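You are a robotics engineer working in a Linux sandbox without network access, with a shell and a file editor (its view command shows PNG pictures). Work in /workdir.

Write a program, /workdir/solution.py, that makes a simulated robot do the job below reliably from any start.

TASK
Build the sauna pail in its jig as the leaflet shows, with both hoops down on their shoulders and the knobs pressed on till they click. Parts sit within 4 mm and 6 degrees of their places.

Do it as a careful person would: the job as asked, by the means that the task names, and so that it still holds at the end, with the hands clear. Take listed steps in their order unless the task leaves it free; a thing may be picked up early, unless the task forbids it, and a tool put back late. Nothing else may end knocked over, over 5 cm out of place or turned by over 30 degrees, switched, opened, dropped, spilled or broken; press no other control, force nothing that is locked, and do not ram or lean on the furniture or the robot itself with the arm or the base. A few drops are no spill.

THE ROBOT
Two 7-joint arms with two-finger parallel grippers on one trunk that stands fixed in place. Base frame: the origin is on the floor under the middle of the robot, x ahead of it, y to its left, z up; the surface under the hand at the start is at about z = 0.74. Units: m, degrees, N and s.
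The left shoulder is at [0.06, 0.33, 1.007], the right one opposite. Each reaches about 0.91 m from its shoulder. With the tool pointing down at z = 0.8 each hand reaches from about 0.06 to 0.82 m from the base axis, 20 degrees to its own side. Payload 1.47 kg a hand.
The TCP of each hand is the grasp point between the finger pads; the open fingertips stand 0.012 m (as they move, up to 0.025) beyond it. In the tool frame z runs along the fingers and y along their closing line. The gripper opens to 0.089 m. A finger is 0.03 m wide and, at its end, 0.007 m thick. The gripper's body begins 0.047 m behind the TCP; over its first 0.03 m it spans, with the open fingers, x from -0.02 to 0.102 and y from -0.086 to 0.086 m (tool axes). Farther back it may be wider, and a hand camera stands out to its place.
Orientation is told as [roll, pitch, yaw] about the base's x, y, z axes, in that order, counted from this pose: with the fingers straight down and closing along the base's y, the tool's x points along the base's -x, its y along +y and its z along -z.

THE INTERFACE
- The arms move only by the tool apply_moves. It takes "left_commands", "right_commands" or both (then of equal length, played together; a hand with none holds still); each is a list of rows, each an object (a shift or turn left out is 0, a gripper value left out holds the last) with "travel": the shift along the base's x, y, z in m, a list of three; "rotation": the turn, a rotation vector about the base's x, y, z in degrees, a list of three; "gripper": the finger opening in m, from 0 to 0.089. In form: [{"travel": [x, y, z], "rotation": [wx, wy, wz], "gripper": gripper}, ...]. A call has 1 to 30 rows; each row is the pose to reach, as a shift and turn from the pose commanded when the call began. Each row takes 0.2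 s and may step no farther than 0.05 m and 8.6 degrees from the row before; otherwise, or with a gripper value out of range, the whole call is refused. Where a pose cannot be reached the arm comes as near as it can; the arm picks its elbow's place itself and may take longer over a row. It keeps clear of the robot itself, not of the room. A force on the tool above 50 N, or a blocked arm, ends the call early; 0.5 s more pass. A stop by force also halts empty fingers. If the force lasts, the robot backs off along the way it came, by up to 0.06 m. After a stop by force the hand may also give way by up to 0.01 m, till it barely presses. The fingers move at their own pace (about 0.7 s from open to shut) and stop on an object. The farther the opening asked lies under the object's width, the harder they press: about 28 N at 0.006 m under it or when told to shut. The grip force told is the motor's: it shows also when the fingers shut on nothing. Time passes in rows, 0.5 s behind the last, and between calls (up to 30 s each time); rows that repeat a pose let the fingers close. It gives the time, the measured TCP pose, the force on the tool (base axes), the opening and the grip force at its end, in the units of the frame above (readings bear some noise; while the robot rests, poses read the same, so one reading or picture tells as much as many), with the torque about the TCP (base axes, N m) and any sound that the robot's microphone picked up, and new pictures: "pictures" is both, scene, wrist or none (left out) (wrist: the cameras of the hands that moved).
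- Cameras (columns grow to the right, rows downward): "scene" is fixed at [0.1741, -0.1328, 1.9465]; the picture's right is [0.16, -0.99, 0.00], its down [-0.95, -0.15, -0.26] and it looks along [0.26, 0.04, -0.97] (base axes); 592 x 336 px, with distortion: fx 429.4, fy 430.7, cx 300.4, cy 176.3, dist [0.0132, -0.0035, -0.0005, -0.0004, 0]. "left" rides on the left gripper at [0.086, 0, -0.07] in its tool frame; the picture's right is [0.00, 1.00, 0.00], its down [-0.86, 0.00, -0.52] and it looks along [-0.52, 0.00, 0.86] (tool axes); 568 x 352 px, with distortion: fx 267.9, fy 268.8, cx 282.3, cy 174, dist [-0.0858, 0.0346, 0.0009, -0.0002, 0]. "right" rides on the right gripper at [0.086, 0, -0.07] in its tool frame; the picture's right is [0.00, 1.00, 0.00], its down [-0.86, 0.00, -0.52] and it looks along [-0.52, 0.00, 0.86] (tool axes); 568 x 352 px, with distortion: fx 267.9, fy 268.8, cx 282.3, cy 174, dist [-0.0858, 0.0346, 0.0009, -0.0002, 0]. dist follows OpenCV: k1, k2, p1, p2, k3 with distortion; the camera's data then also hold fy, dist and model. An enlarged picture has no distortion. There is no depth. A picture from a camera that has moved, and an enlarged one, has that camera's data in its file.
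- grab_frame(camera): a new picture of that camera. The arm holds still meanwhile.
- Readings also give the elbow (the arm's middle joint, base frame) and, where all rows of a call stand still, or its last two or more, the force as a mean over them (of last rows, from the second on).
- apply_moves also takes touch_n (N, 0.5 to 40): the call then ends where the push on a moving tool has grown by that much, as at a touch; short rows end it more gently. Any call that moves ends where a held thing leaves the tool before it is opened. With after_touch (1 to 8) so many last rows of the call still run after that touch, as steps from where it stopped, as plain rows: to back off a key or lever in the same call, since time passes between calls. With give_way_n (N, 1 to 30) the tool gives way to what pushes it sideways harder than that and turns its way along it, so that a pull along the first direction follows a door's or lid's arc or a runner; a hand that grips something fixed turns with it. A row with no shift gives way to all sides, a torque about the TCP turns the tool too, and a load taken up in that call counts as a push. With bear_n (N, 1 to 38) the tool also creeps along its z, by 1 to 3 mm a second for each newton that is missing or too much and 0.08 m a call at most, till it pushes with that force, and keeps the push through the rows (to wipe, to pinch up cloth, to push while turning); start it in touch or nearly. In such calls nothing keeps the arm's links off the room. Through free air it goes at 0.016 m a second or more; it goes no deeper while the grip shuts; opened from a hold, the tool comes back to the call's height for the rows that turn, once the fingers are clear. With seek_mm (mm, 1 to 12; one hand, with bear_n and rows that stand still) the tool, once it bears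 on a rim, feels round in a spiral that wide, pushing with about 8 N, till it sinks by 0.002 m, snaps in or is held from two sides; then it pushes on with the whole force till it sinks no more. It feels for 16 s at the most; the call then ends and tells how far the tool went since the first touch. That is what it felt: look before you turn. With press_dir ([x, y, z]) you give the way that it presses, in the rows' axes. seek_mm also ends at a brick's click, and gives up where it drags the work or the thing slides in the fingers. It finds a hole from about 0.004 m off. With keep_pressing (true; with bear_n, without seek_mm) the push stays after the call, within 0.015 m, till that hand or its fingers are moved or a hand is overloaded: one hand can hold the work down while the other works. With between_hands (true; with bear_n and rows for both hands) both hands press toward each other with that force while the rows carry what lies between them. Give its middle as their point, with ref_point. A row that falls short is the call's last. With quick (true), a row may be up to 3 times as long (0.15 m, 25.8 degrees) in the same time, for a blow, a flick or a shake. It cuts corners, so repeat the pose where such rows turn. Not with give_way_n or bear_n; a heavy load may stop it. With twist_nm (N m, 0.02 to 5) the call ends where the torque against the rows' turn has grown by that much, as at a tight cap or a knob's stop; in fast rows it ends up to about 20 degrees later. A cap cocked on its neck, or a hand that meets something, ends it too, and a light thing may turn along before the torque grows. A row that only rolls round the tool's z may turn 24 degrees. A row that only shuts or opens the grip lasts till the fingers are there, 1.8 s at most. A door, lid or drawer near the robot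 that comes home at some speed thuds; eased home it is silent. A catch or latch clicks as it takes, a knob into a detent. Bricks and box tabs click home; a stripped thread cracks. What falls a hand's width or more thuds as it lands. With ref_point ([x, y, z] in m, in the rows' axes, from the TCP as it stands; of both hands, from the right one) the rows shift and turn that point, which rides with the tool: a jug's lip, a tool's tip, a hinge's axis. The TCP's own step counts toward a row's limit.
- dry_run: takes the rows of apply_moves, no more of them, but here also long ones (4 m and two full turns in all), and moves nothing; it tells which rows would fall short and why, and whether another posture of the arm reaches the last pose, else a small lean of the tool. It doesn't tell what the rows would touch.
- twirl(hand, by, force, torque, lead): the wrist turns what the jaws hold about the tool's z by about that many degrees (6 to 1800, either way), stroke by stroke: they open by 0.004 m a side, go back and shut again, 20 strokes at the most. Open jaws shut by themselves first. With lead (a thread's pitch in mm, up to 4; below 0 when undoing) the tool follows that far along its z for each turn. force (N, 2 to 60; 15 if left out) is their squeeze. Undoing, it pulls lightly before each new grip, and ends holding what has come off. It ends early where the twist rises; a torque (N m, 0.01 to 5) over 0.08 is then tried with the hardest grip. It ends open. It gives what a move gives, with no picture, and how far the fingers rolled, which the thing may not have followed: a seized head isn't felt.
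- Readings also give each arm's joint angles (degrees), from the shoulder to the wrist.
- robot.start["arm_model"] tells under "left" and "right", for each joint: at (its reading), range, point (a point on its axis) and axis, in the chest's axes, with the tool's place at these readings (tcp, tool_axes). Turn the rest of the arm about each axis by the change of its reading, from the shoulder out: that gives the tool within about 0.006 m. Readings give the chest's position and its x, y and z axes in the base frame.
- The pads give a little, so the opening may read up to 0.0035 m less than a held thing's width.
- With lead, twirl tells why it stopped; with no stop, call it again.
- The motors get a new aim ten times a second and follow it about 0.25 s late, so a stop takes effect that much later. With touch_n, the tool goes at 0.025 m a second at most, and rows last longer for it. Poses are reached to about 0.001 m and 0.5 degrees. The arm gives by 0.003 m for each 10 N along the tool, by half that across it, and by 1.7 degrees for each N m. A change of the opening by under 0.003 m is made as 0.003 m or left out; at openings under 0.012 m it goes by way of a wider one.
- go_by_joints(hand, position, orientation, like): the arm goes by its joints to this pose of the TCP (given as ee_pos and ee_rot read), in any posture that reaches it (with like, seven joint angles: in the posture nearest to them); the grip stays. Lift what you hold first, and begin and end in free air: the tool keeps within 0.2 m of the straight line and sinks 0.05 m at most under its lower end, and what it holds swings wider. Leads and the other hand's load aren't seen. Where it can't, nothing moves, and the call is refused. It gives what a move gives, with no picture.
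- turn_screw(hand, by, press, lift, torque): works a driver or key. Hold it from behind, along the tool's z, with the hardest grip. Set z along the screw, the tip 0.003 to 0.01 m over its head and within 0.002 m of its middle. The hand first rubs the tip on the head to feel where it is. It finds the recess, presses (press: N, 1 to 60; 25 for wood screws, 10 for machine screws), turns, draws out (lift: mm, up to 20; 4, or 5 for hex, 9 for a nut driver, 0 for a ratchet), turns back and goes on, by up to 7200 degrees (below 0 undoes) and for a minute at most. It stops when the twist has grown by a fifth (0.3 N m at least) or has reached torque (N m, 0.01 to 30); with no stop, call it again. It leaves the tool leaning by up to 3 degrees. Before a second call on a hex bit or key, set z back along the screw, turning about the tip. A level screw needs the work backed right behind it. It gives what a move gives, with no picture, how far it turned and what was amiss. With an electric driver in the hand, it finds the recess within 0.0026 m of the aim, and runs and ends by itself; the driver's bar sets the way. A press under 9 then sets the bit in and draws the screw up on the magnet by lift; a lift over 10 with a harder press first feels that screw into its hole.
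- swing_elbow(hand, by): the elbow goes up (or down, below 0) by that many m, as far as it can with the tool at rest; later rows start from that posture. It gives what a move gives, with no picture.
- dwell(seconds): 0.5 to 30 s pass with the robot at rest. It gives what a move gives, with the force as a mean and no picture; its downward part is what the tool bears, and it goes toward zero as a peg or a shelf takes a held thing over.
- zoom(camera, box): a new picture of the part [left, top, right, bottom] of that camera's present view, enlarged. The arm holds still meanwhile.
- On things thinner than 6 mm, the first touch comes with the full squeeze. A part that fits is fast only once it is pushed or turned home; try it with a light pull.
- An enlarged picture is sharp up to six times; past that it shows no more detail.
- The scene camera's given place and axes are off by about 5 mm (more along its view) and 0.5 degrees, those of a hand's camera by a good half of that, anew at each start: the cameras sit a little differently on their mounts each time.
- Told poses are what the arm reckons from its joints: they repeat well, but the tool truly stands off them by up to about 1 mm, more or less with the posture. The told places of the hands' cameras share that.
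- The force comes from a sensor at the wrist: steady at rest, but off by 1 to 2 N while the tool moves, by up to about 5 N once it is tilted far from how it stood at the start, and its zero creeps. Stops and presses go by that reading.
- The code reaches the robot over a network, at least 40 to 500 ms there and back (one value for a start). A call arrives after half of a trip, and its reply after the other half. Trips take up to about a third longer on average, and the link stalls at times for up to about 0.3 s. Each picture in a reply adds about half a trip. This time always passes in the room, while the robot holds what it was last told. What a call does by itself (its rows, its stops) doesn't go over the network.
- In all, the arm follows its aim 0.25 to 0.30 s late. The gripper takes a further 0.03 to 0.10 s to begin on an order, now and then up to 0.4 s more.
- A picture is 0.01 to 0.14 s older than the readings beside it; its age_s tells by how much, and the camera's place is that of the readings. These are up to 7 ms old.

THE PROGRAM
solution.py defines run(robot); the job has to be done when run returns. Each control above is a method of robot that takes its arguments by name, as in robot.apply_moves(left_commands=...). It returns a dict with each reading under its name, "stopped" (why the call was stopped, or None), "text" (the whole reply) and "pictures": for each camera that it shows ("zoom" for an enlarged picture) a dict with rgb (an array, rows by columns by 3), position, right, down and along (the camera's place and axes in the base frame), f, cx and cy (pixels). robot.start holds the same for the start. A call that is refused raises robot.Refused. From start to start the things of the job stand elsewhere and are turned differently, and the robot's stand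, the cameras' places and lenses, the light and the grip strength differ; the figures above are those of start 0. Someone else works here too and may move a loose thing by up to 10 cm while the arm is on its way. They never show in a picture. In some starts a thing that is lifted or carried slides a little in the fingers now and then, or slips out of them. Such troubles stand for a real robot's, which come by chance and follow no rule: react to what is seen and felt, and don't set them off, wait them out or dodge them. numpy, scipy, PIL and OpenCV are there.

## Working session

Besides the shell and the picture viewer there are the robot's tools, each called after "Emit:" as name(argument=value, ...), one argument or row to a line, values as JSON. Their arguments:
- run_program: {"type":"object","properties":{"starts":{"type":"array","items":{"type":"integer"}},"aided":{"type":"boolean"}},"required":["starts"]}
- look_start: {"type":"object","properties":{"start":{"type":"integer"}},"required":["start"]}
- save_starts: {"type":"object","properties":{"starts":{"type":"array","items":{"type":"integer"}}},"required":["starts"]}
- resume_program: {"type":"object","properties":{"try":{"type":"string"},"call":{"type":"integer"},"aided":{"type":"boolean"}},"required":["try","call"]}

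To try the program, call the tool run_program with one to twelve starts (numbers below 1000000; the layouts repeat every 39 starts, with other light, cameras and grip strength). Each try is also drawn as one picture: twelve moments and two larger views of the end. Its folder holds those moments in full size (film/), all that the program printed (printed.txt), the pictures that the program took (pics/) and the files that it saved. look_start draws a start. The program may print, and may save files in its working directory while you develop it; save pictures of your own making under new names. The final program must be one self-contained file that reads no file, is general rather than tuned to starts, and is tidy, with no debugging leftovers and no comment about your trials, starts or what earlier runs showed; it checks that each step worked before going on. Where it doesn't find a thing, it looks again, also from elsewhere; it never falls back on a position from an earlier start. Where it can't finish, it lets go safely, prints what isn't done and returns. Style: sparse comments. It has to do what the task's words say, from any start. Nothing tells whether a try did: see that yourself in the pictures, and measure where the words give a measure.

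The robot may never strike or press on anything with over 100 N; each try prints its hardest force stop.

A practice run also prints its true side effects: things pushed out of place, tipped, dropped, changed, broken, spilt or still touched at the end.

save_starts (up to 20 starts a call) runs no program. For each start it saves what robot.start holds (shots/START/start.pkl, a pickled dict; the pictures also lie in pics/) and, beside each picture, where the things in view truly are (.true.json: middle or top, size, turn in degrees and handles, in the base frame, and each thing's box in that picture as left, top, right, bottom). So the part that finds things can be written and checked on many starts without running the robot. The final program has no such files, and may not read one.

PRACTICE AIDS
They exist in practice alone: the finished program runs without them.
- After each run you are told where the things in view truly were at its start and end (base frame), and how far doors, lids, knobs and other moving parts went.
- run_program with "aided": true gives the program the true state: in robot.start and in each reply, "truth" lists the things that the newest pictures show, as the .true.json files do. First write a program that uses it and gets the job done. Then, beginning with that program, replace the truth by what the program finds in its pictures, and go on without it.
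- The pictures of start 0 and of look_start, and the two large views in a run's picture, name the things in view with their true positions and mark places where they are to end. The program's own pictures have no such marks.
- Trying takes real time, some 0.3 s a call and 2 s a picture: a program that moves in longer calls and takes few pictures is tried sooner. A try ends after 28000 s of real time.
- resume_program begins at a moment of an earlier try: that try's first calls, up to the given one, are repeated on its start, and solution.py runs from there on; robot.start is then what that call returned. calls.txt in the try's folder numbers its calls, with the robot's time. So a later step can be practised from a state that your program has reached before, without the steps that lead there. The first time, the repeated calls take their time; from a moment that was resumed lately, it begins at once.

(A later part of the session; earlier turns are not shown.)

```bash
cd /workdir && cat src/e_scene.py
```

```text
# ---------------------------------------------------------------- finding things

KIT = {'short': 12, 'tall': 2, 'wide': 1, 'narrow': 1, 'bar': 1, 'knob': 2}
STAVES, HOOPS = ('short', 'tall'), ('wide', 'narrow')
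FREE = (5, 5, 5, 6, 6, 6)
VOXEL = 0.004
HALF_TURNS = (np.eye(3), rz(180), rx(180), ry(180))


def top_view(views, points, colour):
    """The mean odds of a colour at these points, over the views that have them in sight."""
    total, count = np.zeros(points.shape[:-1]).ravel(), 0.05
    for view in views:
        v, u, _, seen = view.pixels(points.reshape(-1, 3))
        total, count = total + view.odds[colour][v, u] / 255 * seen, count + seen
    return (total / count).reshape(points.shape[:-1]).astype(np.float32)


def nearest_views(thing, views, count):
    points = thing.skin()[::20]
    worth = [view.shows(thing, points).mean() * np.sqrt(view.f[0]) / np.linalg.norm(view.T[:3, 3] - thing.middle)
             for view in views]
    return [views[i] for i in np.argsort(worth)[::-1][:count] if worth[i] > 0]


def flipped(thing, R):
    middle = thing.solid.middle
    return Thing(thing.kind, thing.T @ pose(middle - R @ middle, R))


def frame_about(axis):
    """A rotation whose z is this axis and whose x points as far up as it can."""
    y = unit(np.cross(axis, UP) + [1e-6, 0, 0])
    return np.array([np.cross(y, axis), y, axis]).T


def tilt(T):
    return np.degrees(np.arccos(np.clip(T[2, 2], -1, 1)))


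def levelled(T):
    return pose(T[:3, 3], rz(heading(T[:2, 0] + [T[1, 1], -T[0, 1]])))


def fits(thing, place, within=3.0):
    """Whether a part sits in a place of the pail, to so many mm; a hoop's whole rim has to be down."""
    T, middle = inv(place) @ thing.T, thing.solid.middle
    off = np.linalg.norm(put(T, middle) - middle) / MM
    if thing.kind in HOOPS:
        return off < within and T[2, 3] / MM + HOOP_RADIUS[thing.kind] * np.radians(tilt(T)) < within + 0.5
    yaw = 0 if thing.kind == 'knob' else wrap(heading(T[:, 0]), 180 if thing.kind == 'bar' else 360)
    return off < within and max(tilt(T), abs(yaw)) < 1.5 * within


class Scene:
    """Where the jig, the racks, the leaflet, the table and the parts are."""

    def __init__(self):
        self.outline = None
        self.fixtures, self.built, self.loose, self.blocked = [], [], [], []
        self.random = np.random.default_rng(1)

    @property
    def things(self):
        return self.fixtures + self.built + self.loose

    @property
    def jig(self):
        return self.fixtures[0].T

    @property
    def table(self):
        return self.jig[2, 3]

    def stage(self, views):
        return [view.stage(self.things) for view in views]

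    def find_jig(self, views):
        """A pale disc in a brown ring."""
        points = grid((0.1, 0.95), (-0.6, 0.6), TABLE + 0.029, 0.004)
        r = np.hypot(*np.mgrid[-25:26, -25:26]) * 4
        disc, ring = (np.float32(mask / mask.sum()) for mask in (r < 64, (r > 73) & (r < 98)))
        score = np.minimum(cv2.filter2D(top_view(views, points, PALE), -1, disc),
                           cv2.filter2D(top_view(views, points, BROWN), -1, ring))
        if score.max() < 0.45:
            return False
        self.fixtures = [Thing(kind, pose([*points.reshape(-1, 3)[score.argmax(), :2], TABLE])) for kind in JIG]
        self.fit_jig(views, (12, 8, 5), (), 0)
        return True

    def fit_jig(self, views, reaches, cameras, yaw=3):
        fitted = [thing for thing in self.fixtures if thing.kind in ('base', 'rim', 'rack')]
        quality = refine(fitted, self.stage(views), (10, 10, 0, 0, 0, yaw), reaches, self.jig, cameras, 100)
        self.fixtures[2].T = self.jig
        return quality

    def find_racks(self, views):
        """Long brown blocks near the jig."""
        step, (x, y) = 0.004, self.jig[:2, 3]
        points = grid((x - 0.36, x + 0.36), (y - 0.5, y + 0.5), self.table + 0.02, step)
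        brown = (top_view(views, points, BROWN) - top_view(views, points, FELT))
        brown *= np.linalg.norm(points[..., :2] - (x, y), axis=-1) > 0.108
        cells = np.stack(np.mgrid[-42:43, -42:43], -1) * step
        yaws = np.arange(-90, 90, 2.0)
        masks = [(np.abs(cells @ rz(yaw)[:2, :2]) < SOLIDS['rack'].corners.max(0)[:2]).all(-1) for yaw in yaws]
        scores = np.array([cv2.filter2D(brown, -1, np.float32(mask / mask.sum()), borderType=0) for mask in masks])
        scores *= np.minimum(1, self.inset(points) / 0.03).clip(0)
        for _ in range(2):
            k, i, j = np.unravel_index(scores.argmax(), scores.shape)
            T = pose([*points[i, j, :2], self.table], rz(yaws[k]))
            if scores[k, i, j] > 0.25:
                racks = [Thing('rack', T @ pose([slide, 0, 0])) for slide in (0, -0.008, 0.008)]
                fits = [refine([rack], self.stage(views), (6, 6, 0, 0, 0, 3), (6, 3, 2)) for rack in racks]
                self.fixtures.append(racks[np.argmax(fits)])
            scores[:, (np.abs(put(inv(T), points)[..., :2]) < (0.3, 0.06)).all(-1)] = 0

    def find_heading(self, views):
        """The base's corners give the jig's heading up to a stave's width; the racks along it tell which one holds."""
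        base = self.fixtures[0]
        rough = [heading(thing.T[:, 0]) for thing in self.fixtures if thing.kind == 'rack'] or [0.0]
        turned = [Thing('base', pose(base.T[:3, 3], rz(np.mean(rough) + yaw))) for yaw in np.arange(-12, 13, 4.0)]
        fits = [refine([thing], self.stage(views), (0.5, 0.5, 0, 0, 0, 3), (2, 1.5), thing.T) for thing in turned]
        yaw = np.mean(rough) + wrap(heading(turned[np.argmax(fits)].T[:, 0]) - np.mean(rough), PITCH)
        self.fixtures[:3] = [Thing(kind, pose(base.T[:3, 3], rz(yaw))) for kind in JIG]

    def find_table(self, views):
        points = grid((0.0, 1.3), (-1.2, 1.2), self.table, 0.008)
        felt = ndimage.binary_opening(top_view(views, points, FELT) > 0.62, iterations=2)
        labels, _ = ndimage.label(felt)
        abreast = np.abs(put(inv(self.jig), points)[..., 0]) < 0.1
        sizes = np.bincount(labels[abreast & felt])
        spots = put(inv(self.jig), points[np.isin(labels, np.flatnonzero(sizes > 0.1 * sizes.max()))])
        low, high = np.percentile(spots[:, :2], [0.3, 99.7], axis=0)
        self.outline = low, high

    def inset(self, points):
        """How far inside the table's edge these points are."""
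        spots = put(inv(self.jig), points)[..., :2]
        return np.minimum(spots - self.outline[0], self.outline[1] - spots).min(-1)

    def find_leaflet(self, views):
        """A leaning white sheet beyond the jig."""
        s, t = (a.ravel() for a in np.meshgrid(np.arange(-0.17, 0.6, 0.06), np.arange(-0.27, 0.28, 0.02)))
        points = s[:, None] * SOLIDS['leaflet'].corners[4] * [1, 0, 1] + t[:, None] * [0, 1, 0]
        points[:, 2] = np.maximum(points[:, 2], 0)
        sign = np.where((s > 0) & (np.abs(t) < 0.214), 1.0, -1.5)
        best = self.jig @ pose([0.26, 0, 0])
        for dx, dy, yaw in ((0.02, 0.04, 0), (0.005, 0.01, 4), (0.002, 0.003, 1)):
            poses = [best @ pose([i * dx, j * dy, 0], rz(k * yaw))
                     for i, j, k in itertools.product(range(-5, 6), range(-5, 6), range(-2, 3) if yaw else [0])]
            best = poses[(top_view(views, np.array([put(T, points) for T in poses]), PAPER) @ sign).argmax()]
        self.fixtures.append(Thing('leaflet', best))

    def evidence(self, view):
        """Per pixel, how much better a pale, red or dark thing would account for it than the staged things do."""
        expected = np.array([thing.solid.colour for thing in view.staged] + [FELT], np.uint8)[view.label]
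        expected[(view.label < 0) & (self.inset(self.ground(view)) < 0)] = PAPER
        odds = view.odds * np.float32(1 / 255)
        fitting = [odds[FELT], odds[PALE], odds[BROWN] + 0.3 * odds[DARK], odds[RED], odds[DARK] + odds[RED],
                   odds[PAPER] + odds[FELT] + 0.5 * (odds[PALE] + odds[RED] + odds[DARK])]
        fit = np.max([cv2.dilate(np.uint8(expected == c), None) * fitting[c] for c in range(6)], 0)
        fit = np.maximum(fit, odds[FELT])
        gains = [np.log((mine + 0.05) / (fit + 0.05))
                 for mine in (odds[PALE], cv2.dilate(odds[RED], None), odds[DARK] + 0.3 * odds[RED])]
        return {colour: np.minimum(gain, 2 * gain) for colour, gain in zip((PALE, RED, DARK), gains)}

    def changed(self, view):
        """What in this view isn't as it was thought to be, if anything."""
        view.stage(self.things)
        for thing in self.loose:
            felt = view.felt[view.area(thing)]
            if len(felt) > (200 if thing.kind in HOOPS else 40) and felt.mean() > 0.6:
                return f'a {NAMES[thing.kind]} is gone'
        ground = self.ground(view)
        bare = (view.label < 0) & ~view.blind & (view.rgb[..., 2] < 235) & (self.inset(ground) > 0.02)
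        bare = cv2.erode(np.uint8(bare), None, iterations=4) & (put(inv(self.fixtures[-1].T), ground)[..., 0] < -0.03)
        strange = cv2.erode(bare & np.uint8(view.odds[PALE] // 2 + view.odds[RED] // 2 > 100), None)
        return 'something has turned up' if strange.sum() > 150 else None

    def ground(self, view):
        """Where each pixel's ray meets the table's plane."""
        x, y = view.rays((0, 0), view.size)
        ray = np.stack(np.broadcast_arrays(x, y, np.float32(1)), -1) @ view.T[:3, :3].T.astype(np.float32)
        return view.T[:3, 3] + ray * ((self.table - view.T[2, 3]) / np.minimum(ray[..., 2:], -1e-3))

    def volumes(self, views):
        """The mean evidence for each colour in a grid of voxels over the table."""
        origin, shape = self.jig[:3, 3] + [-0.34, -0.66, VOXEL / 2], (175, 330, 52)
        total, count = np.zeros((shape[2], *shape[:2], 3), np.float32), np.full((shape[2], *shape[:2]), 1.5, np.float32)
        i, j = np.indices(shape[:2], np.float32)
        for view in self.stage(views):
            limit = np.where(view.blind, 0, np.minimum(view.depth, 9)).astype(np.float32)
            view.gains = self.evidence(view)
            layers = cv2.merge([*view.gains.values(), limit])
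            K = np.array([[view.f[0], 0, view.c[0]], [0, view.f[1], view.c[1]], [0, 0, 1]])
            P = K @ inv(view.T)[:3]
            for k in range(shape[2]):
                H = np.c_[P[:, 1] * VOXEL, P[:, 0] * VOXEL, P @ [*origin + UP * k * VOXEL, 1]]
                layer = cv2.warpPerspective(layers, H, shape[1::-1], flags=cv2.WARP_INVERSE_MAP | cv2.INTER_NEAREST)
                depth = np.float32(H[2, 0]) * j + np.float32(H[2, 1]) * i + np.float32(H[2, 2])
                seen = (depth > 0.05) & (depth < layer[..., 3])
                total[k] += layer[..., :3] * seen[..., None]
                count[k] += seen
        return {colour: Volume(origin, (total[..., n] / count).transpose(1, 2, 0))
                for n, colour in enumerate((PALE, RED, DARK))}

    def missing(self):
        kinds = [thing.kind for thing in self.built + self.loose]
        return [kind for kind, count in KIT.items() for _ in range(count - kinds.count(kind))]

    def find_parts(self, views):
        """Adds the parts that these views show and that aren't known yet, then reconsiders the doubtful ones."""
        known, tried = list(self.loose), []
        for _ in range(3):
            before = len(self.loose)
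            for colour, volume in self.volumes(views).items():
                failures = 0
                while failures < 2 + 3 * any(SOLIDS[kind].colour == colour for kind in self.missing()):
                    seed = volume.seed()
                    if seed is None:
                        break
                    if any(colour == c and np.linalg.norm(seed - p) < 0.01 for c, p in tried):
                        continue
                    thing = self.part_at(seed, [k for k in KIT if SOLIDS[k].colour == colour], volume, views)
                    if thing:
                        volume.clear(thing)
                        self.loose.append(thing)
                        self.stage(views)
                    else:
                        failures += 1
                        tried.append((colour, seed))
            for thing in self.loose[before:]:
                if tilt(thing.T) > 1 or thing.quality < 0.3:
                    self.reconsider(thing, views)
            if len(self.loose) == before:
                break
        for kind, count in KIT.items():
            rivals = sorted((t for t in self.loose if t.kind == kind), key=lambda t: -(t in known) - t.quality * t.cover)
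            for thing in rivals[count - sum(t.kind == kind for t in self.built):]:
                print('surplus', thing.kind, thing.middle.round(3), round(tilt(thing.T)), thing.quality, thing.cover)  # DEV
                self.loose.remove(thing)

    def on_jig(self, thing):
        return np.linalg.norm((thing.skin() - self.jig[:3, 3])[:, :2], axis=1).min() < 0.092

    def encircles(self, hoop):
        return np.linalg.norm((hoop.middle - self.jig[:3, 3])[:2]) < 0.015 and hoop.middle[2] < self.table + 0.135

    def cover(self, thing, views):
        """How well the colours in these views bear a part out."""
        for view in views:
            view.gains = self.evidence(view.stage([other for other in self.things if other is not thing]))
        gain, area = np.sum([view.gain(thing) for view in views] + [(0, 1e-9)], 0)
        return gain / area

    def see_through(self, thing, views):
        """The share of a part's pixels that show the felt instead; pale wood in shade passes for brown."""
        felt = [view.felt[view.area(thing)] for view in self.stage(views)]
        return np.concatenate(felt + [[False]]).mean()

    def recheck(self, thing, views):
        """Fits a loose part afresh to some close views."""
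        self.stage(views)
        thing.quality = self.settle(thing, views, (3, 2, 1))
        thing.cover = self.cover(thing, views)

    def measure_built(self, views, register=True):
        """Fits each part of the pail to the views, and forgets those that they don't show."""
        for view in self.stage(views) if register else ():
            rim = Thing('rim', self.jig)
            refine([rim], [view.stage([t for t in self.things if t.kind != 'rim'] + [rim])], (1, 1, 0, 0, 0, 0), (2, 1), most=300)
            view.told = self.jig @ inv(rim.T) @ view.told
            view.patches.clear()
        for thing in list(self.built):
            near = nearest_views(thing, self.stage(views), 6)
            starts, leeway = [np.eye(4)], (1.5, 1.5, 4, 3, 3, 1)
            if thing.kind in STAVES:
                starts, leeway = [pose(R=ry(lean)) for lean in (0, 1.4, -1.4)], (0.5, 0.7, 0.7, 1.2, 1.5, 1)
            elif thing.kind in HOOPS:
                starts += [pose(0.007 * UP, turn(rz(yaw) @ [5, 0, 0])) for yaw in range(0, 360, 60)]
            guesses = [Thing(thing.kind, thing.T @ start) for start in starts]
            for view in near:
                view.stage([other for other in self.things if other is not thing])
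            for guess in guesses:
                guess.quality = refine([guess], near, leeway, (3, 2, 1), guess.T)
            best = max(guesses, key=lambda guess: guess.quality + 0.02 * (guess is guesses[0]))
            thing.T, thing.quality = best.T, best.quality
            thing.cover = self.cover(thing, near)
            if self.see_through(thing, near) > 0.04 if thing.kind == 'short' else thing.cover < -0.5:
                print('dropping', thing.kind, thing.quality, thing.cover)  # DEV
                self.built.remove(thing)
        self.stage(views)

    def part_at(self, seed, kinds, volume, views):
        """The part that best accounts for the evidence around this point, if any does."""
        found = [(*volume.search(kind, volume.guesses(kind, seed, self.table, self.random), self.random), kind)
                 for kind in kinds]
        guesses = []
        for score, T, kind in found:
            if score > max(0.2, 0.7 * max(f[0] for f in found)):
                guesses += [Thing(kind, volume.search(kind, flipped(Thing(kind, T), R).T[None], self.random, 0.4)[1])
                            for R in HALF_TURNS[:4 if kind in STAVES else 1]]
                guesses += self.rest_poses(Thing(kind, T))
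        thing = guesses and self.best_of(guesses, views)
        if thing:
            core = put(thing.T, thing.solid.core)
            shared = max((other.solid.distance(put(inv(other.T), core)) < 0).mean() for other in self.things)
            if thing.quality > 0.18 and thing.cover > 0.3 and shared < 0.15 and not self.printed(thing):
                return thing

    def printed(self, thing):
        """Whether this is only a picture on the leaflet, or something behind it."""
        spots = [put(inv(other.T), thing.middle) for other in self.fixtures if other.kind == 'leaflet']
        return any(x > 0.566 * z - 0.008 and abs(y) < 0.24 for x, y, z in spots)

    def rest_poses(self, thing):
        """The ways that a part near this pose could stand or lie."""
        axis, middle = thing.T[:3, 0 if thing.kind == 'bar' else 2], thing.middle
        if thing.kind == 'bar':
            turns = [frame_about(axis) @ ry(-90) @ rx(roll) for roll in (90, 180)]
        elif thing.kind in STAVES and abs(axis[2]) < 0.9:
            turns = [frame_about(way * axis) @ rz(roll) for way in (1, -1) for roll in (0, 180)]
        else:
            upright = [levelled(flipped(thing, R).T)[:3, :3] for R in HALF_TURNS[2 * (axis[2] < 0):][:2]]
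            return [Thing(thing.kind, pose([*(middle - R @ thing.solid.middle)[:2], self.table], R))
                    for R in upright[:1 + (thing.kind in STAVES)]]
        return [Thing(thing.kind, pose(middle - R @ thing.solid.middle, R)) for R in turns]

    def reconsider(self, thing, views):
        """Tries the other ways that a part could lie, given all the rest."""
        self.loose.remove(thing)
        near = self.stage(nearest_views(thing, views, 8))
        for view in near:
            view.gains = self.evidence(view)
        best = self.best_of([Thing(thing.kind, thing.T)] + self.rest_poses(thing), near)
        if thing.kind in STAVES and tilt(best.T) > 20:
            slides = [Thing(best.kind, best.T @ pose(slide * UP)) for slide in (0, -0.025, -0.012, 0.012, 0.025)]
            best = self.best_of(slides, near)
            best = self.best_of([flipped(best, R @ rz(roll)) for R in HALF_TURNS for roll in (0, 90)], near)
            best = self.best_of([Thing(best.kind, best.T @ pose([x, y, 0])) for x, y in
                                 ((0, 0), (0.007, 0), (-0.007, 0), (0, 0.008), (0, -0.008))], near)
        thing.T, thing.quality, thing.cover = best.T, best.quality, best.cover
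        self.loose.append(thing)
        self.stage(views)

    def best_of(self, guesses, views, reaches=(6, 4, 2.5, 1.5)):
        near = nearest_views(guesses[0], views, 8)
        worth = []
        for thing in guesses:
            thing.quality = self.settle(thing, near, reaches)
            gain, area = np.sum([view.gain(thing) for view in near] + [(0, 1e-9)], 0)
            sunk = self.table - put(thing.T, thing.solid.corners)[:, 2].min()
            thing.cover = gain / area
            likely = 0.5 if thing.kind not in STAVES and tilt(thing.T) > 1 else 0.7 if sunk > 0.004 else 1
            worth.append(likely * thing.quality * max(gain, 0))
        return guesses[np.argmax(worth)]

    def settle(self, thing, views, reaches):
        """Fits a loose part to the views; one that all but stands on the table is stood on it."""
        if thing.kind not in STAVES and thing.T[2, 2] < -0.7:
            thing.T = flipped(thing, rx(180)).T
        standing = tilt(thing.T) < 0.5 and abs(thing.T[2, 3] - self.table) < MM
        quality = refine([thing], views, (5, 5, 0.2, 0, 0, 6) if standing else FREE, reaches)
        if tilt(thing.T) < 2.5 and abs(thing.T[2, 3] - self.table) < 0.004:
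            middle, thing.T = thing.middle, levelled(thing.T)
            thing.T[:3, 3] += np.r_[(middle - thing.middle)[:2], self.table - thing.T[2, 3]]
            quality = 1.1 * refine([thing], views, (3, 3, 0.2, 0, 0, 5), reaches[-2:])
        return quality


class Volume:
    """Evidence for one colour, voxel by voxel."""

    def __init__(self, origin, values):
        self.origin, self.values = origin, np.ascontiguousarray(np.maximum(values, -1.5))
        self.cells = np.argwhere(self.values > 0.5)
        self.density = ndimage.uniform_filter(np.maximum(self.values, 0), 3)[tuple(self.cells.T)]

    def seed(self):
        """The densest spot that hasn't been handed out yet."""
        if len(self.cells) and self.density.max() > 0.3:
            cell = self.cells[self.density.argmax()]
            self.density[np.abs(self.cells - cell).max(1) < 5] = 0
            return self.origin + cell * VOXEL

    def clear(self, thing):
        points = put(inv(thing.T), self.origin + self.cells * VOXEL)
        near = np.flatnonzero(np.linalg.norm(points - thing.solid.middle, axis=1) < thing.solid.radius + 0.02)
        distance = thing.solid.distance(points[near])
        self.density[near[distance < 0.008]] = 0
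        self.values[tuple(self.cells[near[distance < 0.003]].T)] = -0.5

    def score(self, points, poses):
        cells = (poses[:, :3, :3] @ points.T + (poses[:, :3, 3] - self.origin)[..., None]) / VOXEL
        cells = np.rint(cells).astype(np.int32).transpose(1, 0, 2)
        values = self.values.take(np.ravel_multi_index(cells, self.values.shape, mode='clip'))
        return np.where(cells[2] < 0, -1.5, values).mean(1)

    def guesses(self, kind, seed, table, random, n=3000):
        """Poses through the seed: a third standing on the table, a third lying flat, a third any way."""
        core = SOLIDS[kind].core
        poses = np.tile(np.eye(4), (n, 1, 1))
        angles = np.c_[random.choice([0, 90, 180], n), np.full(n, 90 * (kind in STAVES)), random.uniform(0, 360, n)]
        angles[::3, :2] = 0
        angles[1::3, :2] = random.uniform(0, 360, (n // 3, 2)) if kind not in HOOPS else random.normal(0, 8, (n // 3, 2))
        poses[:, :3, :3] = Rotation.from_euler('zyz', angles, degrees=True).as_matrix()
        poses[:, :3, 3] = seed - np.einsum('nij,nj->ni', poses[:, :3, :3], core[random.integers(len(core), size=n)])
        poses[::3, 2, 3] = table
        return poses

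    def search(self, kind, poses, random, boldness=1.0):
        """The best score and pose that a random search from these poses finds."""
        solid = SOLIDS[kind]
        scores = self.score(solid.core[::3], poses)
        for size in boldness * np.array([1, 0.8, 0.6, 0.45, 0.3, 0.2, 0.15]):
            parents = np.repeat(poses[np.argsort(scores)[-10:]], 40 if len(poses) > 1 else 400, 0)
            steps = np.tile(np.eye(4), (len(parents), 1, 1))
            angles = random.normal(0, size, (len(parents), 3)) * ([8, 8, 25] if kind in STAVES else [8, 6, 8])
            steps[:, :3, :3] = Rotation.from_rotvec(angles, degrees=True).as_matrix()
            steps[:, :3, 3] = random.normal(0, 0.006 * size, (len(parents), 3))
            steps[:, :3, 3] += solid.middle - steps[:, :3, :3] @ solid.middle
            steps[::40] = np.eye(4)
            poses = parents @ steps
            scores = self.score(solid.core, poses)
        return scores.max(), poses[scores.argmax()]
```

```bash
cd /workdir && cat src/f_rig.py src/g_plan.py
```

```text
# ---------------------------------------------------------------- robot

class Rig:
    """The robot's controls, in terms of 4x4 tool poses."""

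    def __init__(self, robot):
        self.robot, self.now, self.clicks = robot, robot.start, 0
        self.arm = {hand: Arm(robot.start, hand) for hand in HANDS}
        self.cameras = {name: Camera(name) for name in HANDS}

    def tool(self, hand):
        R = Rotation.from_euler('xyz', self.now[hand + '_ee_rot'], degrees=True).as_matrix()
        return pose(self.now[hand + '_ee_pos'], R @ DOWN)

    def joints(self, hand):
        return np.array(self.now[hand + '_joint angles'])

    def opening(self, hand):
        return self.now[hand + '_grip_width']

    def force(self, hand):
        return np.array(self.now.get(hand + '_mean force') or self.now[hand + '_ft_force'])

    def call(self, control, **arguments):
        reply = control(**arguments)
        self.clicks += any(sound in str(reply.get('heard')) for sound in ('snap', 'click'))
        return reply

    def act(self, control, **arguments):
        """Tells why the call was stopped or refused, if it was."""
        try:
            self.now = self.call(control, **arguments)
        except self.robot.Refused as refusal:
            return str(refusal)
        return self.now['stopped']

    def rest(self):
        self.act(self.robot.dwell, seconds=0.5)

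    def play(self, hand, poses, grip=None, **options):
        """One call of rows through these poses; tells why it stopped early, if it did."""
        start = self.tool(hand)
        rows = [{'travel': (T[:3, 3] - start[:3, 3]).tolist(), 'rotation': rotvec(T[:3, :3] @ start[:3, :3].T).tolist()}
                for T in poses]
        if grip is not None:
            rows[0]['gripper'] = float(np.clip(grip, 0, 0.089))
        return self.act(self.robot.apply_moves, **{hand + '_commands': rows}, **options)

    def move(self, hand, *corners, step=0.03, **options):
        """Straight from corner to corner, with a pause at each so that none is cut."""
        poses, last = [], self.tool(hand)
        for T in corners:
            if gap(last, T)[0] > 0.002 or T is corners[-1]:
                poses += polyline([last, T], step, 7.0)[1:] + [T] * (T is not corners[-1] and step > 0.01)
                last = T
        for first in range(0, len(poses), 30):
            stopped = self.play(hand, poses[first:first + 30], **options)
            if stopped:
                return stopped

    def go(self, hand, *corners, **options):
        stopped = self.move(hand, *corners, **options)
        if stopped or gap(self.tool(hand), corners[-1])[0] > 0.006:
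            raise Mishap(stopped or 'the arm fell short')

    def arrive(self, hand, T, **options):
        """Goes to a pose and corrects what is left over."""
        self.go(hand, T, T.copy(), **options)
        distance, angle = gap(self.tool(hand), T)
        if distance > 0.5 * MM or angle > 0.35:
            self.go(hand, T, T.copy())

    def press(self, hand, T, force):
        """Pushes down toward T till it clicks or bears this force, and eases off. Tells whether it clicked.

        The arm gives sideways under load, so each small step also steers back to the plumb line.
        """
        clicks, idle = self.clicks, self.force(hand)[2]

        def step(rise):
            return self.play(hand, [pose([*T[:2, 3], self.tool(hand)[2, 3] + rise], T[:3, :3])] * 2)

        self.move(hand, T, step=0.001, touch_n=4)
        for _ in range(30):
            print('   ', ((self.tool(hand) - T)[:3, 3] / MM).round(1), self.force(hand), self.opening(hand), self.now.get('heard'))  # DEV
            if self.clicks > clicks or self.force(hand)[2] - idle > force or self.tool(hand)[2, 3] < T[2, 3] or step(-0.0025):
                break
        for _ in range(15):
            if self.force(hand)[2] - idle > 2.5:
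                step(0.006)
        return self.clicks > clicks

    def grip(self, hand, opening):
        self.play(hand, [self.tool(hand)], grip=opening)

    def swing(self, hand, T, q):
        angles = Rotation.from_matrix(T[:3, :3] @ DOWN).as_euler('xyz', degrees=True)
        return self.act(self.robot.go_by_joints, hand=hand, position=T[:3, 3].tolist(), orientation=angles.tolist(),
                        like=np.asarray(q).tolist())

    def view(self, name, picture):
        return View(picture, self.cameras[name], self.tool(name), self.opening(name))

    def picture(self, name, points=None, most=6.0):
        """A new view; with points, enlarged to what they span."""
        camera = self.cameras[name]
        if points is not None:
            uv = camera.raw_pixels(self.tool(name), points)
            low, high = np.maximum(uv.min(0) - 8, 0), np.minimum(uv.max(0) + 8, camera.size)
            half = camera.size / 2 * max(((high - low) / camera.size).max(), 1 / most)
            if half[0] < 0.42 * camera.size[0]:
                middle = np.clip((low + high) / 2, half, camera.size - half)
                box = np.r_[middle - half, middle + half].round().astype(int).tolist()
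                return self.view(name, self.call(self.robot.zoom, camera=name, box=box)['pictures']['zoom'])
        return self.view(name, self.call(self.robot.grab_frame, camera=name)['pictures'][name])


def polyline(corners, step, degrees):
    poses = [corners[0]]
    for A, B in zip(corners, corners[1:]):
        distance, angle = gap(A, B)
        n = int(np.ceil(max(distance / step, angle / degrees, 1e-6)))
        poses += [blend(A, B, (i + 1) / n) for i in range(n)]
    return poses


def aimed(eye, target, roll):
    """The tool pose that puts its camera at the eye, looking at the target."""
    along = unit(np.asarray(target) - eye)
    right = unit(np.cross(UP, along + [1e-4, 0, 0]))
    right = unit(right - along * (right @ along))
    return pose(eye, np.array([right, np.cross(along, right), along]).T @ rz(roll)) @ inv(MOUNT)


# ---------------------------------------------------------------- planning

CEILING = TABLE + 0.26      # above this, nothing on the table is in the way
STAND_OFF = 0.05
ELBOW_ROOM = 0.13


class Grasp:
    """A tool pose in a part's frame. Only a final grasp will do for fitting the part."""

    def __init__(self, tip, direction, closing, width, cost=0.0, final=False):
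        self.width, self.cost, self.final = width * MM, cost, final
        self.opening = self.width + 0.014
        R = np.array([np.cross(closing, direction), closing, direction]).T
        self.T = pose(np.array(tip) * MM - fingertip(self.width) * R[:, 2], R)

    def holds(self, opening):
        return max(self.width - 0.004, 0.001) < opening < self.width + 0.004


def stave_grasps(kind):
    lean, centre, width = ry(-LEAN), (2.6, 0, 113.5), 11.6
    if kind == 'tall':
        lean, centre, width = np.eye(3), (PEG_X, 0, 162), 9.0
    for side, angle in itertools.product((1, -1), (0, 5, -5, 10, -10, 20, -20, 32, -32, 45, -45, 60, -60, 80, -80)):
        direction = lean @ rx(angle) @ -UP
        tip = centre + 11.5 * direction - [0, 9 * np.sin(np.radians(angle)), 0]
        yield Grasp(tip, direction, side * lean[:, 0], width, abs(angle) / 25, abs(angle) < 40)
    for z, inner, outer, width in ((72, -2.0, 12.3, 35.6), (106, -3.0, 8.5, 33.9), (42, -1.2, 13.7, 36.2)):
        for side, way, angle in itertools.product((1, -1), (1, -1), (42, 54, 70, 90, 115)):
            direction = ry(-LEAN) @ rx(way * angle) @ -UP
            tip = [(inner + outer) / 2, 0, z] + 3 * direction
            yield Grasp(tip, direction, side * ry(-LEAN)[:, 0], outer - inner, 2.5 + (z != 72))
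        for side, way, angle in itertools.product((1, -1), (1, -1), (15, 30, 42, 54, 70, 90, 110, 130)):
            direction = ry(way * angle) @ -UP
            corner = 15.5 * abs(direction[2])
            x = inner + 1.6 + corner if way > 0 else outer + 0.7 - corner
            x = x if angle > 20 else outer - 2
            slide = (outer - 2 - x) / np.tan(np.radians(way * angle)) if 20 < angle else 0
            if angle > 20 or z > 100:
                yield Grasp((x, 0, z - slide), direction, (0, side, 0), width, 2 + (z != 72))


def part_grasps(kind):
    if kind in STAVES:
        return list(stave_grasps(kind))
    if kind in HOOPS:
        return [Grasp((HOOP_RADIUS[kind] - 0.7, 0, 7), -UP, (side, 0, 0), 3.6, 0, True) for side in (1, -1)]
    slides = {0: 0, 20: 0.7, -20: 0.7} if kind == 'bar' else {0: 0, 8: 1.5, -8: 1.5}
    return [Grasp((x, 0, 2.5 + 14 * abs(np.sin(np.radians(angle)))), ry(angle) @ -UP, (0, 1, 0), 22,
                  cost + abs(angle) / 10, True) for x, cost in slides.items() for angle in (0, 12, -12, 25, -25)]


def hoop_presses(kind):
    """The shut fingers on a hoop's edge, leaning away from the staves."""
    for side, lean in itertools.product((1, -1), (15, 25)):
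        edge = [HOOP_RADIUS[kind] - 2.3, 0, HOOP_HEIGHT + 1]
        yield Grasp(edge + ry(lean) @ [15.5, 0, 0], ry(lean) @ -UP, (0, side, 0), 0)


GRASPS = {kind: part_grasps(kind) for kind in KIT}
PRESSES = {kind: list(hoop_presses(kind)) for kind in HOOPS}
PRESSES['knob'] = [Grasp((0, 0, KNOB_HEIGHT + 8), ry(lean) @ -UP, (0, 1, 0), 0, abs(lean) / 3) for lean in (0, 10, -10)]


def alike(kind, T):
    """The poses in which a part looks the same."""
    return [T @ pose(R=rz(yaw)) for yaw in range(0, 360, {'short': 360, 'tall': 360, 'bar': 180}.get(kind, 20))]


class Obstacles:
    """Points on the things around, each with the gap that should be kept from it and the overlap that it bears."""

    def __init__(self, scene, things):
        self.table, rows = scene.table, [np.zeros((0, 5))]
        for thing in things:
            if thing in scene.built:
                want, give = (0.002, 0.002) if thing.kind == 'short' else (0.004, 0.0012)
            elif thing.kind == 'leaflet':
                want, give = 0.02, -0.002
            elif thing.kind in STAVES and tilt(thing.T) < 60:
                want, give = 0.009, -0.001
            else:
                want, give = 0.003, 0.0
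            points = thing.skin()
            rows.append(np.c_[points, np.tile([want, give], (len(points), 1))])
        rows = np.concatenate(rows)
        self.rows = rows[np.argsort(rows[:, 2])]

    def room(self, solid, poses):
        """One where the solid is well clear in all these poses, zero or less where it touches."""
        room = 1.0
        for T in poses:
            corners = put(T, solid.corners)
            low, high = corners.min(0) - 0.015, corners.max(0) + 0.015
            rows = self.rows[np.searchsorted(self.rows[:, 2], low[2]):]
            rows = rows[(rows[:, 0] > low[0]) & (rows[:, 0] < high[0]) & (rows[:, 1] > low[1]) & (rows[:, 1] < high[1])]
            if len(rows):
                room = min(room, ((solid.distance(put(inv(T), rows[:, :3])) + rows[:, 4]) / rows[:, 3]).min())
        return room

    def clear_of_arm(self, arm, q):
        _, joints, _ = arm.forward(q)
        points = np.r_[spread(joints[0, 3], joints[0, 4], 0.03), spread(joints[0, 4], joints[0, 6], 0.03)]
        rows = self.rows[np.searchsorted(self.rows[:, 2], points[:, 2].min() - 0.075):, :3]
        return points[:, 2].min() > self.table + 0.09 and not (len(rows) and cKDTree(points).query(rows)[0].min() < 0.075)


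def lowest(T, solid):
    return put(T, solid.corners)[:, 2].min()


def roomiest(lanes, measure, enough=1.0):
    best = 0.0, None
    for lane in lanes:
        room = min(measure(lane[0]), enough)
        best = (room, lane) if room > best[0] else best
        if room > 0.9 * enough:
            break
    return best


class Visit:
    """A hand at a part: the ways from there to free air, with and without the part, and the postures at their ends."""

    def __init__(self, hand, grasp, spot, q, cost):
        self.hand, self.grasp, self.spot, self.q, self.cost = hand, grasp, spot, q, cost
        self.tool = spot @ grasp.T
        self.empty = self.loaded = None
        self.checked = False


class Planner:
    """Finds grasps and stops on the way for the scene as it is now."""

    def __init__(self, arms, scene, shun=None):
        self.arms, self.scene, self.shun = arms, scene, shun
        self.visited, self.obstacles = {}, {}

    def around(self, thing, loose_only=False):
        if (thing, loose_only) not in self.obstacles:
            others = [t for t in self.scene.things if t is not thing and not (loose_only and t not in self.scene.loose)]
            self.obstacles[thing, loose_only] = Obstacles(self.scene, others)
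        return self.obstacles[thing, loose_only]

    def apart(self, hand, T):
        """By how much the gripper keeps clear of both arms' columns."""
        corners = put(T, gripper(0.05).corners)
        return min(np.linalg.norm((corners - arm.point[0])[:, :2], axis=1).min() - (0.125 if name == hand else 0.19)
                   for name, arm in self.arms.items())

    def lanes(self, hand, corners, q, drop):
        """Ways on from these tool poses, up and toward the shoulder, until what hangs by `drop` clears the ceiling."""
        arm, T = self.arms[hand], corners[-1]
        wrist = T[:3, 3] - 0.247 * T[:3, 2] - arm.point[0]
        rise, radius = max(CEILING + drop - T[2, 3], 0), np.linalg.norm(wrist[:2])
        straight = np.clip(np.sqrt(max(0.708 ** 2 - radius ** 2, 0)) - wrist[2], 0, rise)
        end = np.clip(radius, 0.3, np.sqrt(max(0.67 ** 2 - (wrist[2] + rise) ** 2, 0.09)))
        for swerve in np.radians((0, 22, -22, 42, -42) if end < radius - 0.02 else (0,)):
            if end > radius * abs(np.sin(swerve)):
                pull = np.sqrt(end ** 2 - (radius * np.sin(swerve)) ** 2) - radius * np.cos(swerve)
                aside = pull * rz(np.degrees(swerve)) @ unit(wrist * [1, 1, 0])
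                way = corners + [shifted(T, straight * UP), shifted(T, aside + rise * UP)]
                postures, ok = arm.inverse(np.array(way), q)
                if ok.all() and arm.slack(postures).min() > 7 and min(self.apart(hand, T) for T in way) > -0.005:
                    yield way, postures[-1]

    def visits(self, hand, thing, spot, grasps):
        """For each grasp that the hand can take on the part at this spot, its visits."""
        key = hand, thing, spot.tobytes()
        known = self.visited.setdefault(key, {})
        new = [grasp for grasp in grasps if grasp not in known]
        known.update({grasp: [] for grasp in new})
        options = [(grasp, T) for grasp in new for T in alike(thing.kind, spot)
                   if (T @ grasp.T)[2, 2] < -0.42 and lowest(T @ grasp.T, gripper(grasp.width)) > self.scene.table - 0.001]
        if options:
            arm, obstacles = self.arms[hand], self.around(thing)
            tools = np.array([T @ grasp.T for grasp, T in options])
            for (grasp, T), tool, q, ok in zip(options, tools, *arm.postures(tools)):
                if ok and arm.slack(q) > 9 and abs(q[5]) > 12 and self.apart(hand, tool) > 0:
                    room = min(obstacles.room(gripper(opening), [tool]) for opening in (grasp.opening, grasp.width))
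                    if room > 0:
                        strain = max(0, 45 - q[3]) / 15 + max(0, 20 - arm.slack(q)) / 10 + 2 * (1 + tool[2, 2])
                        strain += max(0, 1 - self.apart(hand, tool) / 0.05)
                        strain += sum(6 * np.exp(-a / 12) for d, a in (gap(tool, B) for B in self.scene.blocked) if d < 0.03)
                        known[grasp].append(Visit(hand, grasp, T, q, 6 * (1 - room) ** 2 + strain))
        return {grasp: known[grasp] for grasp in grasps if known[grasp]}

    def passable(self, visit, thing):
        """Works out a visit's lanes, and what their narrowness adds to its cost."""
        if not visit.checked:
            visit.checked = True
            tool, grasp, obstacles = visit.tool, visit.grasp, self.around(thing)
            loose, held = self.around(thing, loose_only=True), inv(grasp.T)
            touching = max(0, 0.4 - loose.room(thing.solid, [visit.spot]))

            def empty_room(corners):
                return obstacles.room(gripper(grasp.opening), polyline(corners, 0.012, 9))

            def loaded_room(corners):
                rising, leaving = polyline(corners[:3], 0.012, 9)[1:], polyline(corners[2:], 0.012, 9)[1:]
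                return min(obstacles.room(gripper(grasp.width), rising + leaving),
                           obstacles.room(thing.solid, [T @ held for T in leaving]),
                           loose.room(thing.solid, [T @ held for T in rising]) + touching)

            hang = tool[2, 3] - lowest(tool, gripper(grasp.opening))
            lanes = self.lanes(visit.hand, [tool, tool @ pose(-STAND_OFF * UP)], visit.q, hang)
            room, visit.empty = roomiest(lanes, empty_room)
            if room > 0 and obstacles.clear_of_arm(self.arms[visit.hand], visit.q):
                hang = max(hang, tool[2, 3] - lowest(visit.spot, thing.solid))
                lanes = self.lanes(visit.hand, [tool, shifted(tool, 0.03 * UP)], visit.q, hang)
                room, visit.loaded = roomiest(lanes, loaded_room, room)
            visit.cost += 3 * (1 - room) ** 2 if visit.loaded else np.inf
        return visit.cost < np.inf

    def transfer(self, thing, start, spot, final):
        """The best way to carry a part from one pose to another in one grasp: cost, pick and place."""
        options = []
        for hand in HANDS:
            picks = self.visits(hand, thing, start, [g for g in GRASPS[thing.kind] if g.final or not final])
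            for grasp, places in self.visits(hand, thing, spot, list(picks)).items():
                options += [(grasp.cost + a.cost + b.cost, a, b) for a in picks[grasp] for b in places]
        best = None
        for cost, a, b in sorted(options, key=lambda option: option[0]):
            if cost == np.inf or best and cost > best[0] - 0.3:
                break
            if self.passable(b, thing) and self.passable(a, thing):
                cost = a.grasp.cost + a.cost + b.cost
                best = (cost, a, b) if not best or cost < best[0] else best
        return best

    def slots(self, thing):
        """Free slots in the racks, for a stave to stand in."""
        spots = [rack.T @ pose([x * MM, 0, RACK_FLOOR * MM], rz(yaw)) @ pose([-0.0085, 0, 0])
                 for rack in self.scene.fixtures if rack.kind == 'rack' and thing.kind in STAVES
                 for x in RACK_SLOTS for yaw in (0, 180)]
        return [T for T in spots if self.around(thing, loose_only=True).room(thing.solid, [T]) >= 1]

    def clearings(self, thing):
        """Free places on the table, for a part to lie in; first those that both hands reach well."""
        scene, spots = self.scene, []
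        points = put(scene.jig, grid((-0.2, 0.25), (-0.62, 0.63), 0.0, 0.02).reshape(-1, 3))
        free = cKDTree(self.around(thing).rows[:, :2]).query(points[:, :2], distance_upper_bound=0.2)[0]
        free = np.minimum(free, scene.inset(points) + 0.015) * (np.linalg.norm(points - scene.jig[:3, 3], axis=1) > 0.12)
        reach = np.array([np.linalg.norm((points - arm.point[0])[:, :2], axis=1) for arm in self.arms.values()])
        worth = np.minimum(free, thing.solid.radius + 0.04) - 0.2 * np.maximum(reach.max(0) - 0.58, 0)
        worth[(free < 0.035) | (reach.min(0) < 0.27)] = -1
        turns = [ry(-88.4), ry(93.5), ry(90) @ rz(102.9), ry(90) @ rz(-102.9)] if thing.kind in STAVES else [np.eye(3)]
        while worth.max() > -1 and len(spots) < 100:
            point = points[worth.argmax()]
            worth[np.linalg.norm(points - point, axis=1) < 0.07] = -1
            for R, yaw in itertools.product(turns, range(0, {'bar': 180, 'short': 360, 'tall': 360}.get(thing.kind, 1), 45)):
                T = pose(point - rz(yaw) @ R @ thing.solid.middle, rz(yaw) @ R)
                T[2, 3] += scene.table - lowest(T, thing.solid)
                if scene.inset(put(T, thing.solid.corners)).min() > 0.01 and self.around(thing).room(thing.solid, [T]) >= 1:
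                    spots.append(T)
        return spots

    def route(self, thing, start, goals, stops):
        """The first transfer of a way to one of the goals with this many stops; with no goals, to any stop."""
        if stops == 0:
            ways = [self.transfer(thing, start, goal, True) for goal in goals]
            return min(filter(None, ways), key=lambda way: way[0], default=None)
        upright = thing.kind in STAVES and stops == 1
        best, tried = None, 0
        for spot in self.slots(thing) if upright else self.clearings(thing):
            if self.shun and cKDTree(self.shun.skin()).query(put(spot, thing.solid.corners))[0].min() < ELBOW_ROOM:
                continue
            way = self.transfer(thing, start, spot, False)
            if way and (not best or way[0] < best[0]):
                rest = self.route(thing, spot, goals, stops - 1) if goals else (0,)
                if rest and (not best or way[0] + rest[0] < best[0]):
                    best = (way[0] + rest[0], *way[1:])
            tried += bool(best)
            if tried > 12 and not upright:
                break
        return best

    def choose(self, things, goals):
        """Of these parts the one that is easiest to bring nearer to a goal, with its pick and place."""
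        options = []
        if things and goals:
            finals = [grasp for grasp in GRASPS[things[0].kind] if grasp.final]
            goals = [goal for goal in goals if any(
                self.passable(visit, thing) for hand in HANDS for thing in things[:2]
                for visits in self.visits(hand, thing, goal, finals).values() for visit in visits)]
            if not goals:
                return None
        for stops in range(0 if goals else 1, 3):
            for thing in things:
                way = self.route(thing, thing.T, goals, stops)
                if way:
                    options.append((way[0] + 5 * stops + 10 * max(0, 0.3 - thing.quality), stops, thing, *way[1:]))
                if stops and options and min(option[0] for option in options) < 5 * stops + 5:
                    break
            if options and min(option[0] for option in options) < 5 * stops + 9:
                break
        return min(options, key=lambda option: option[0])[1:] if options else None
```

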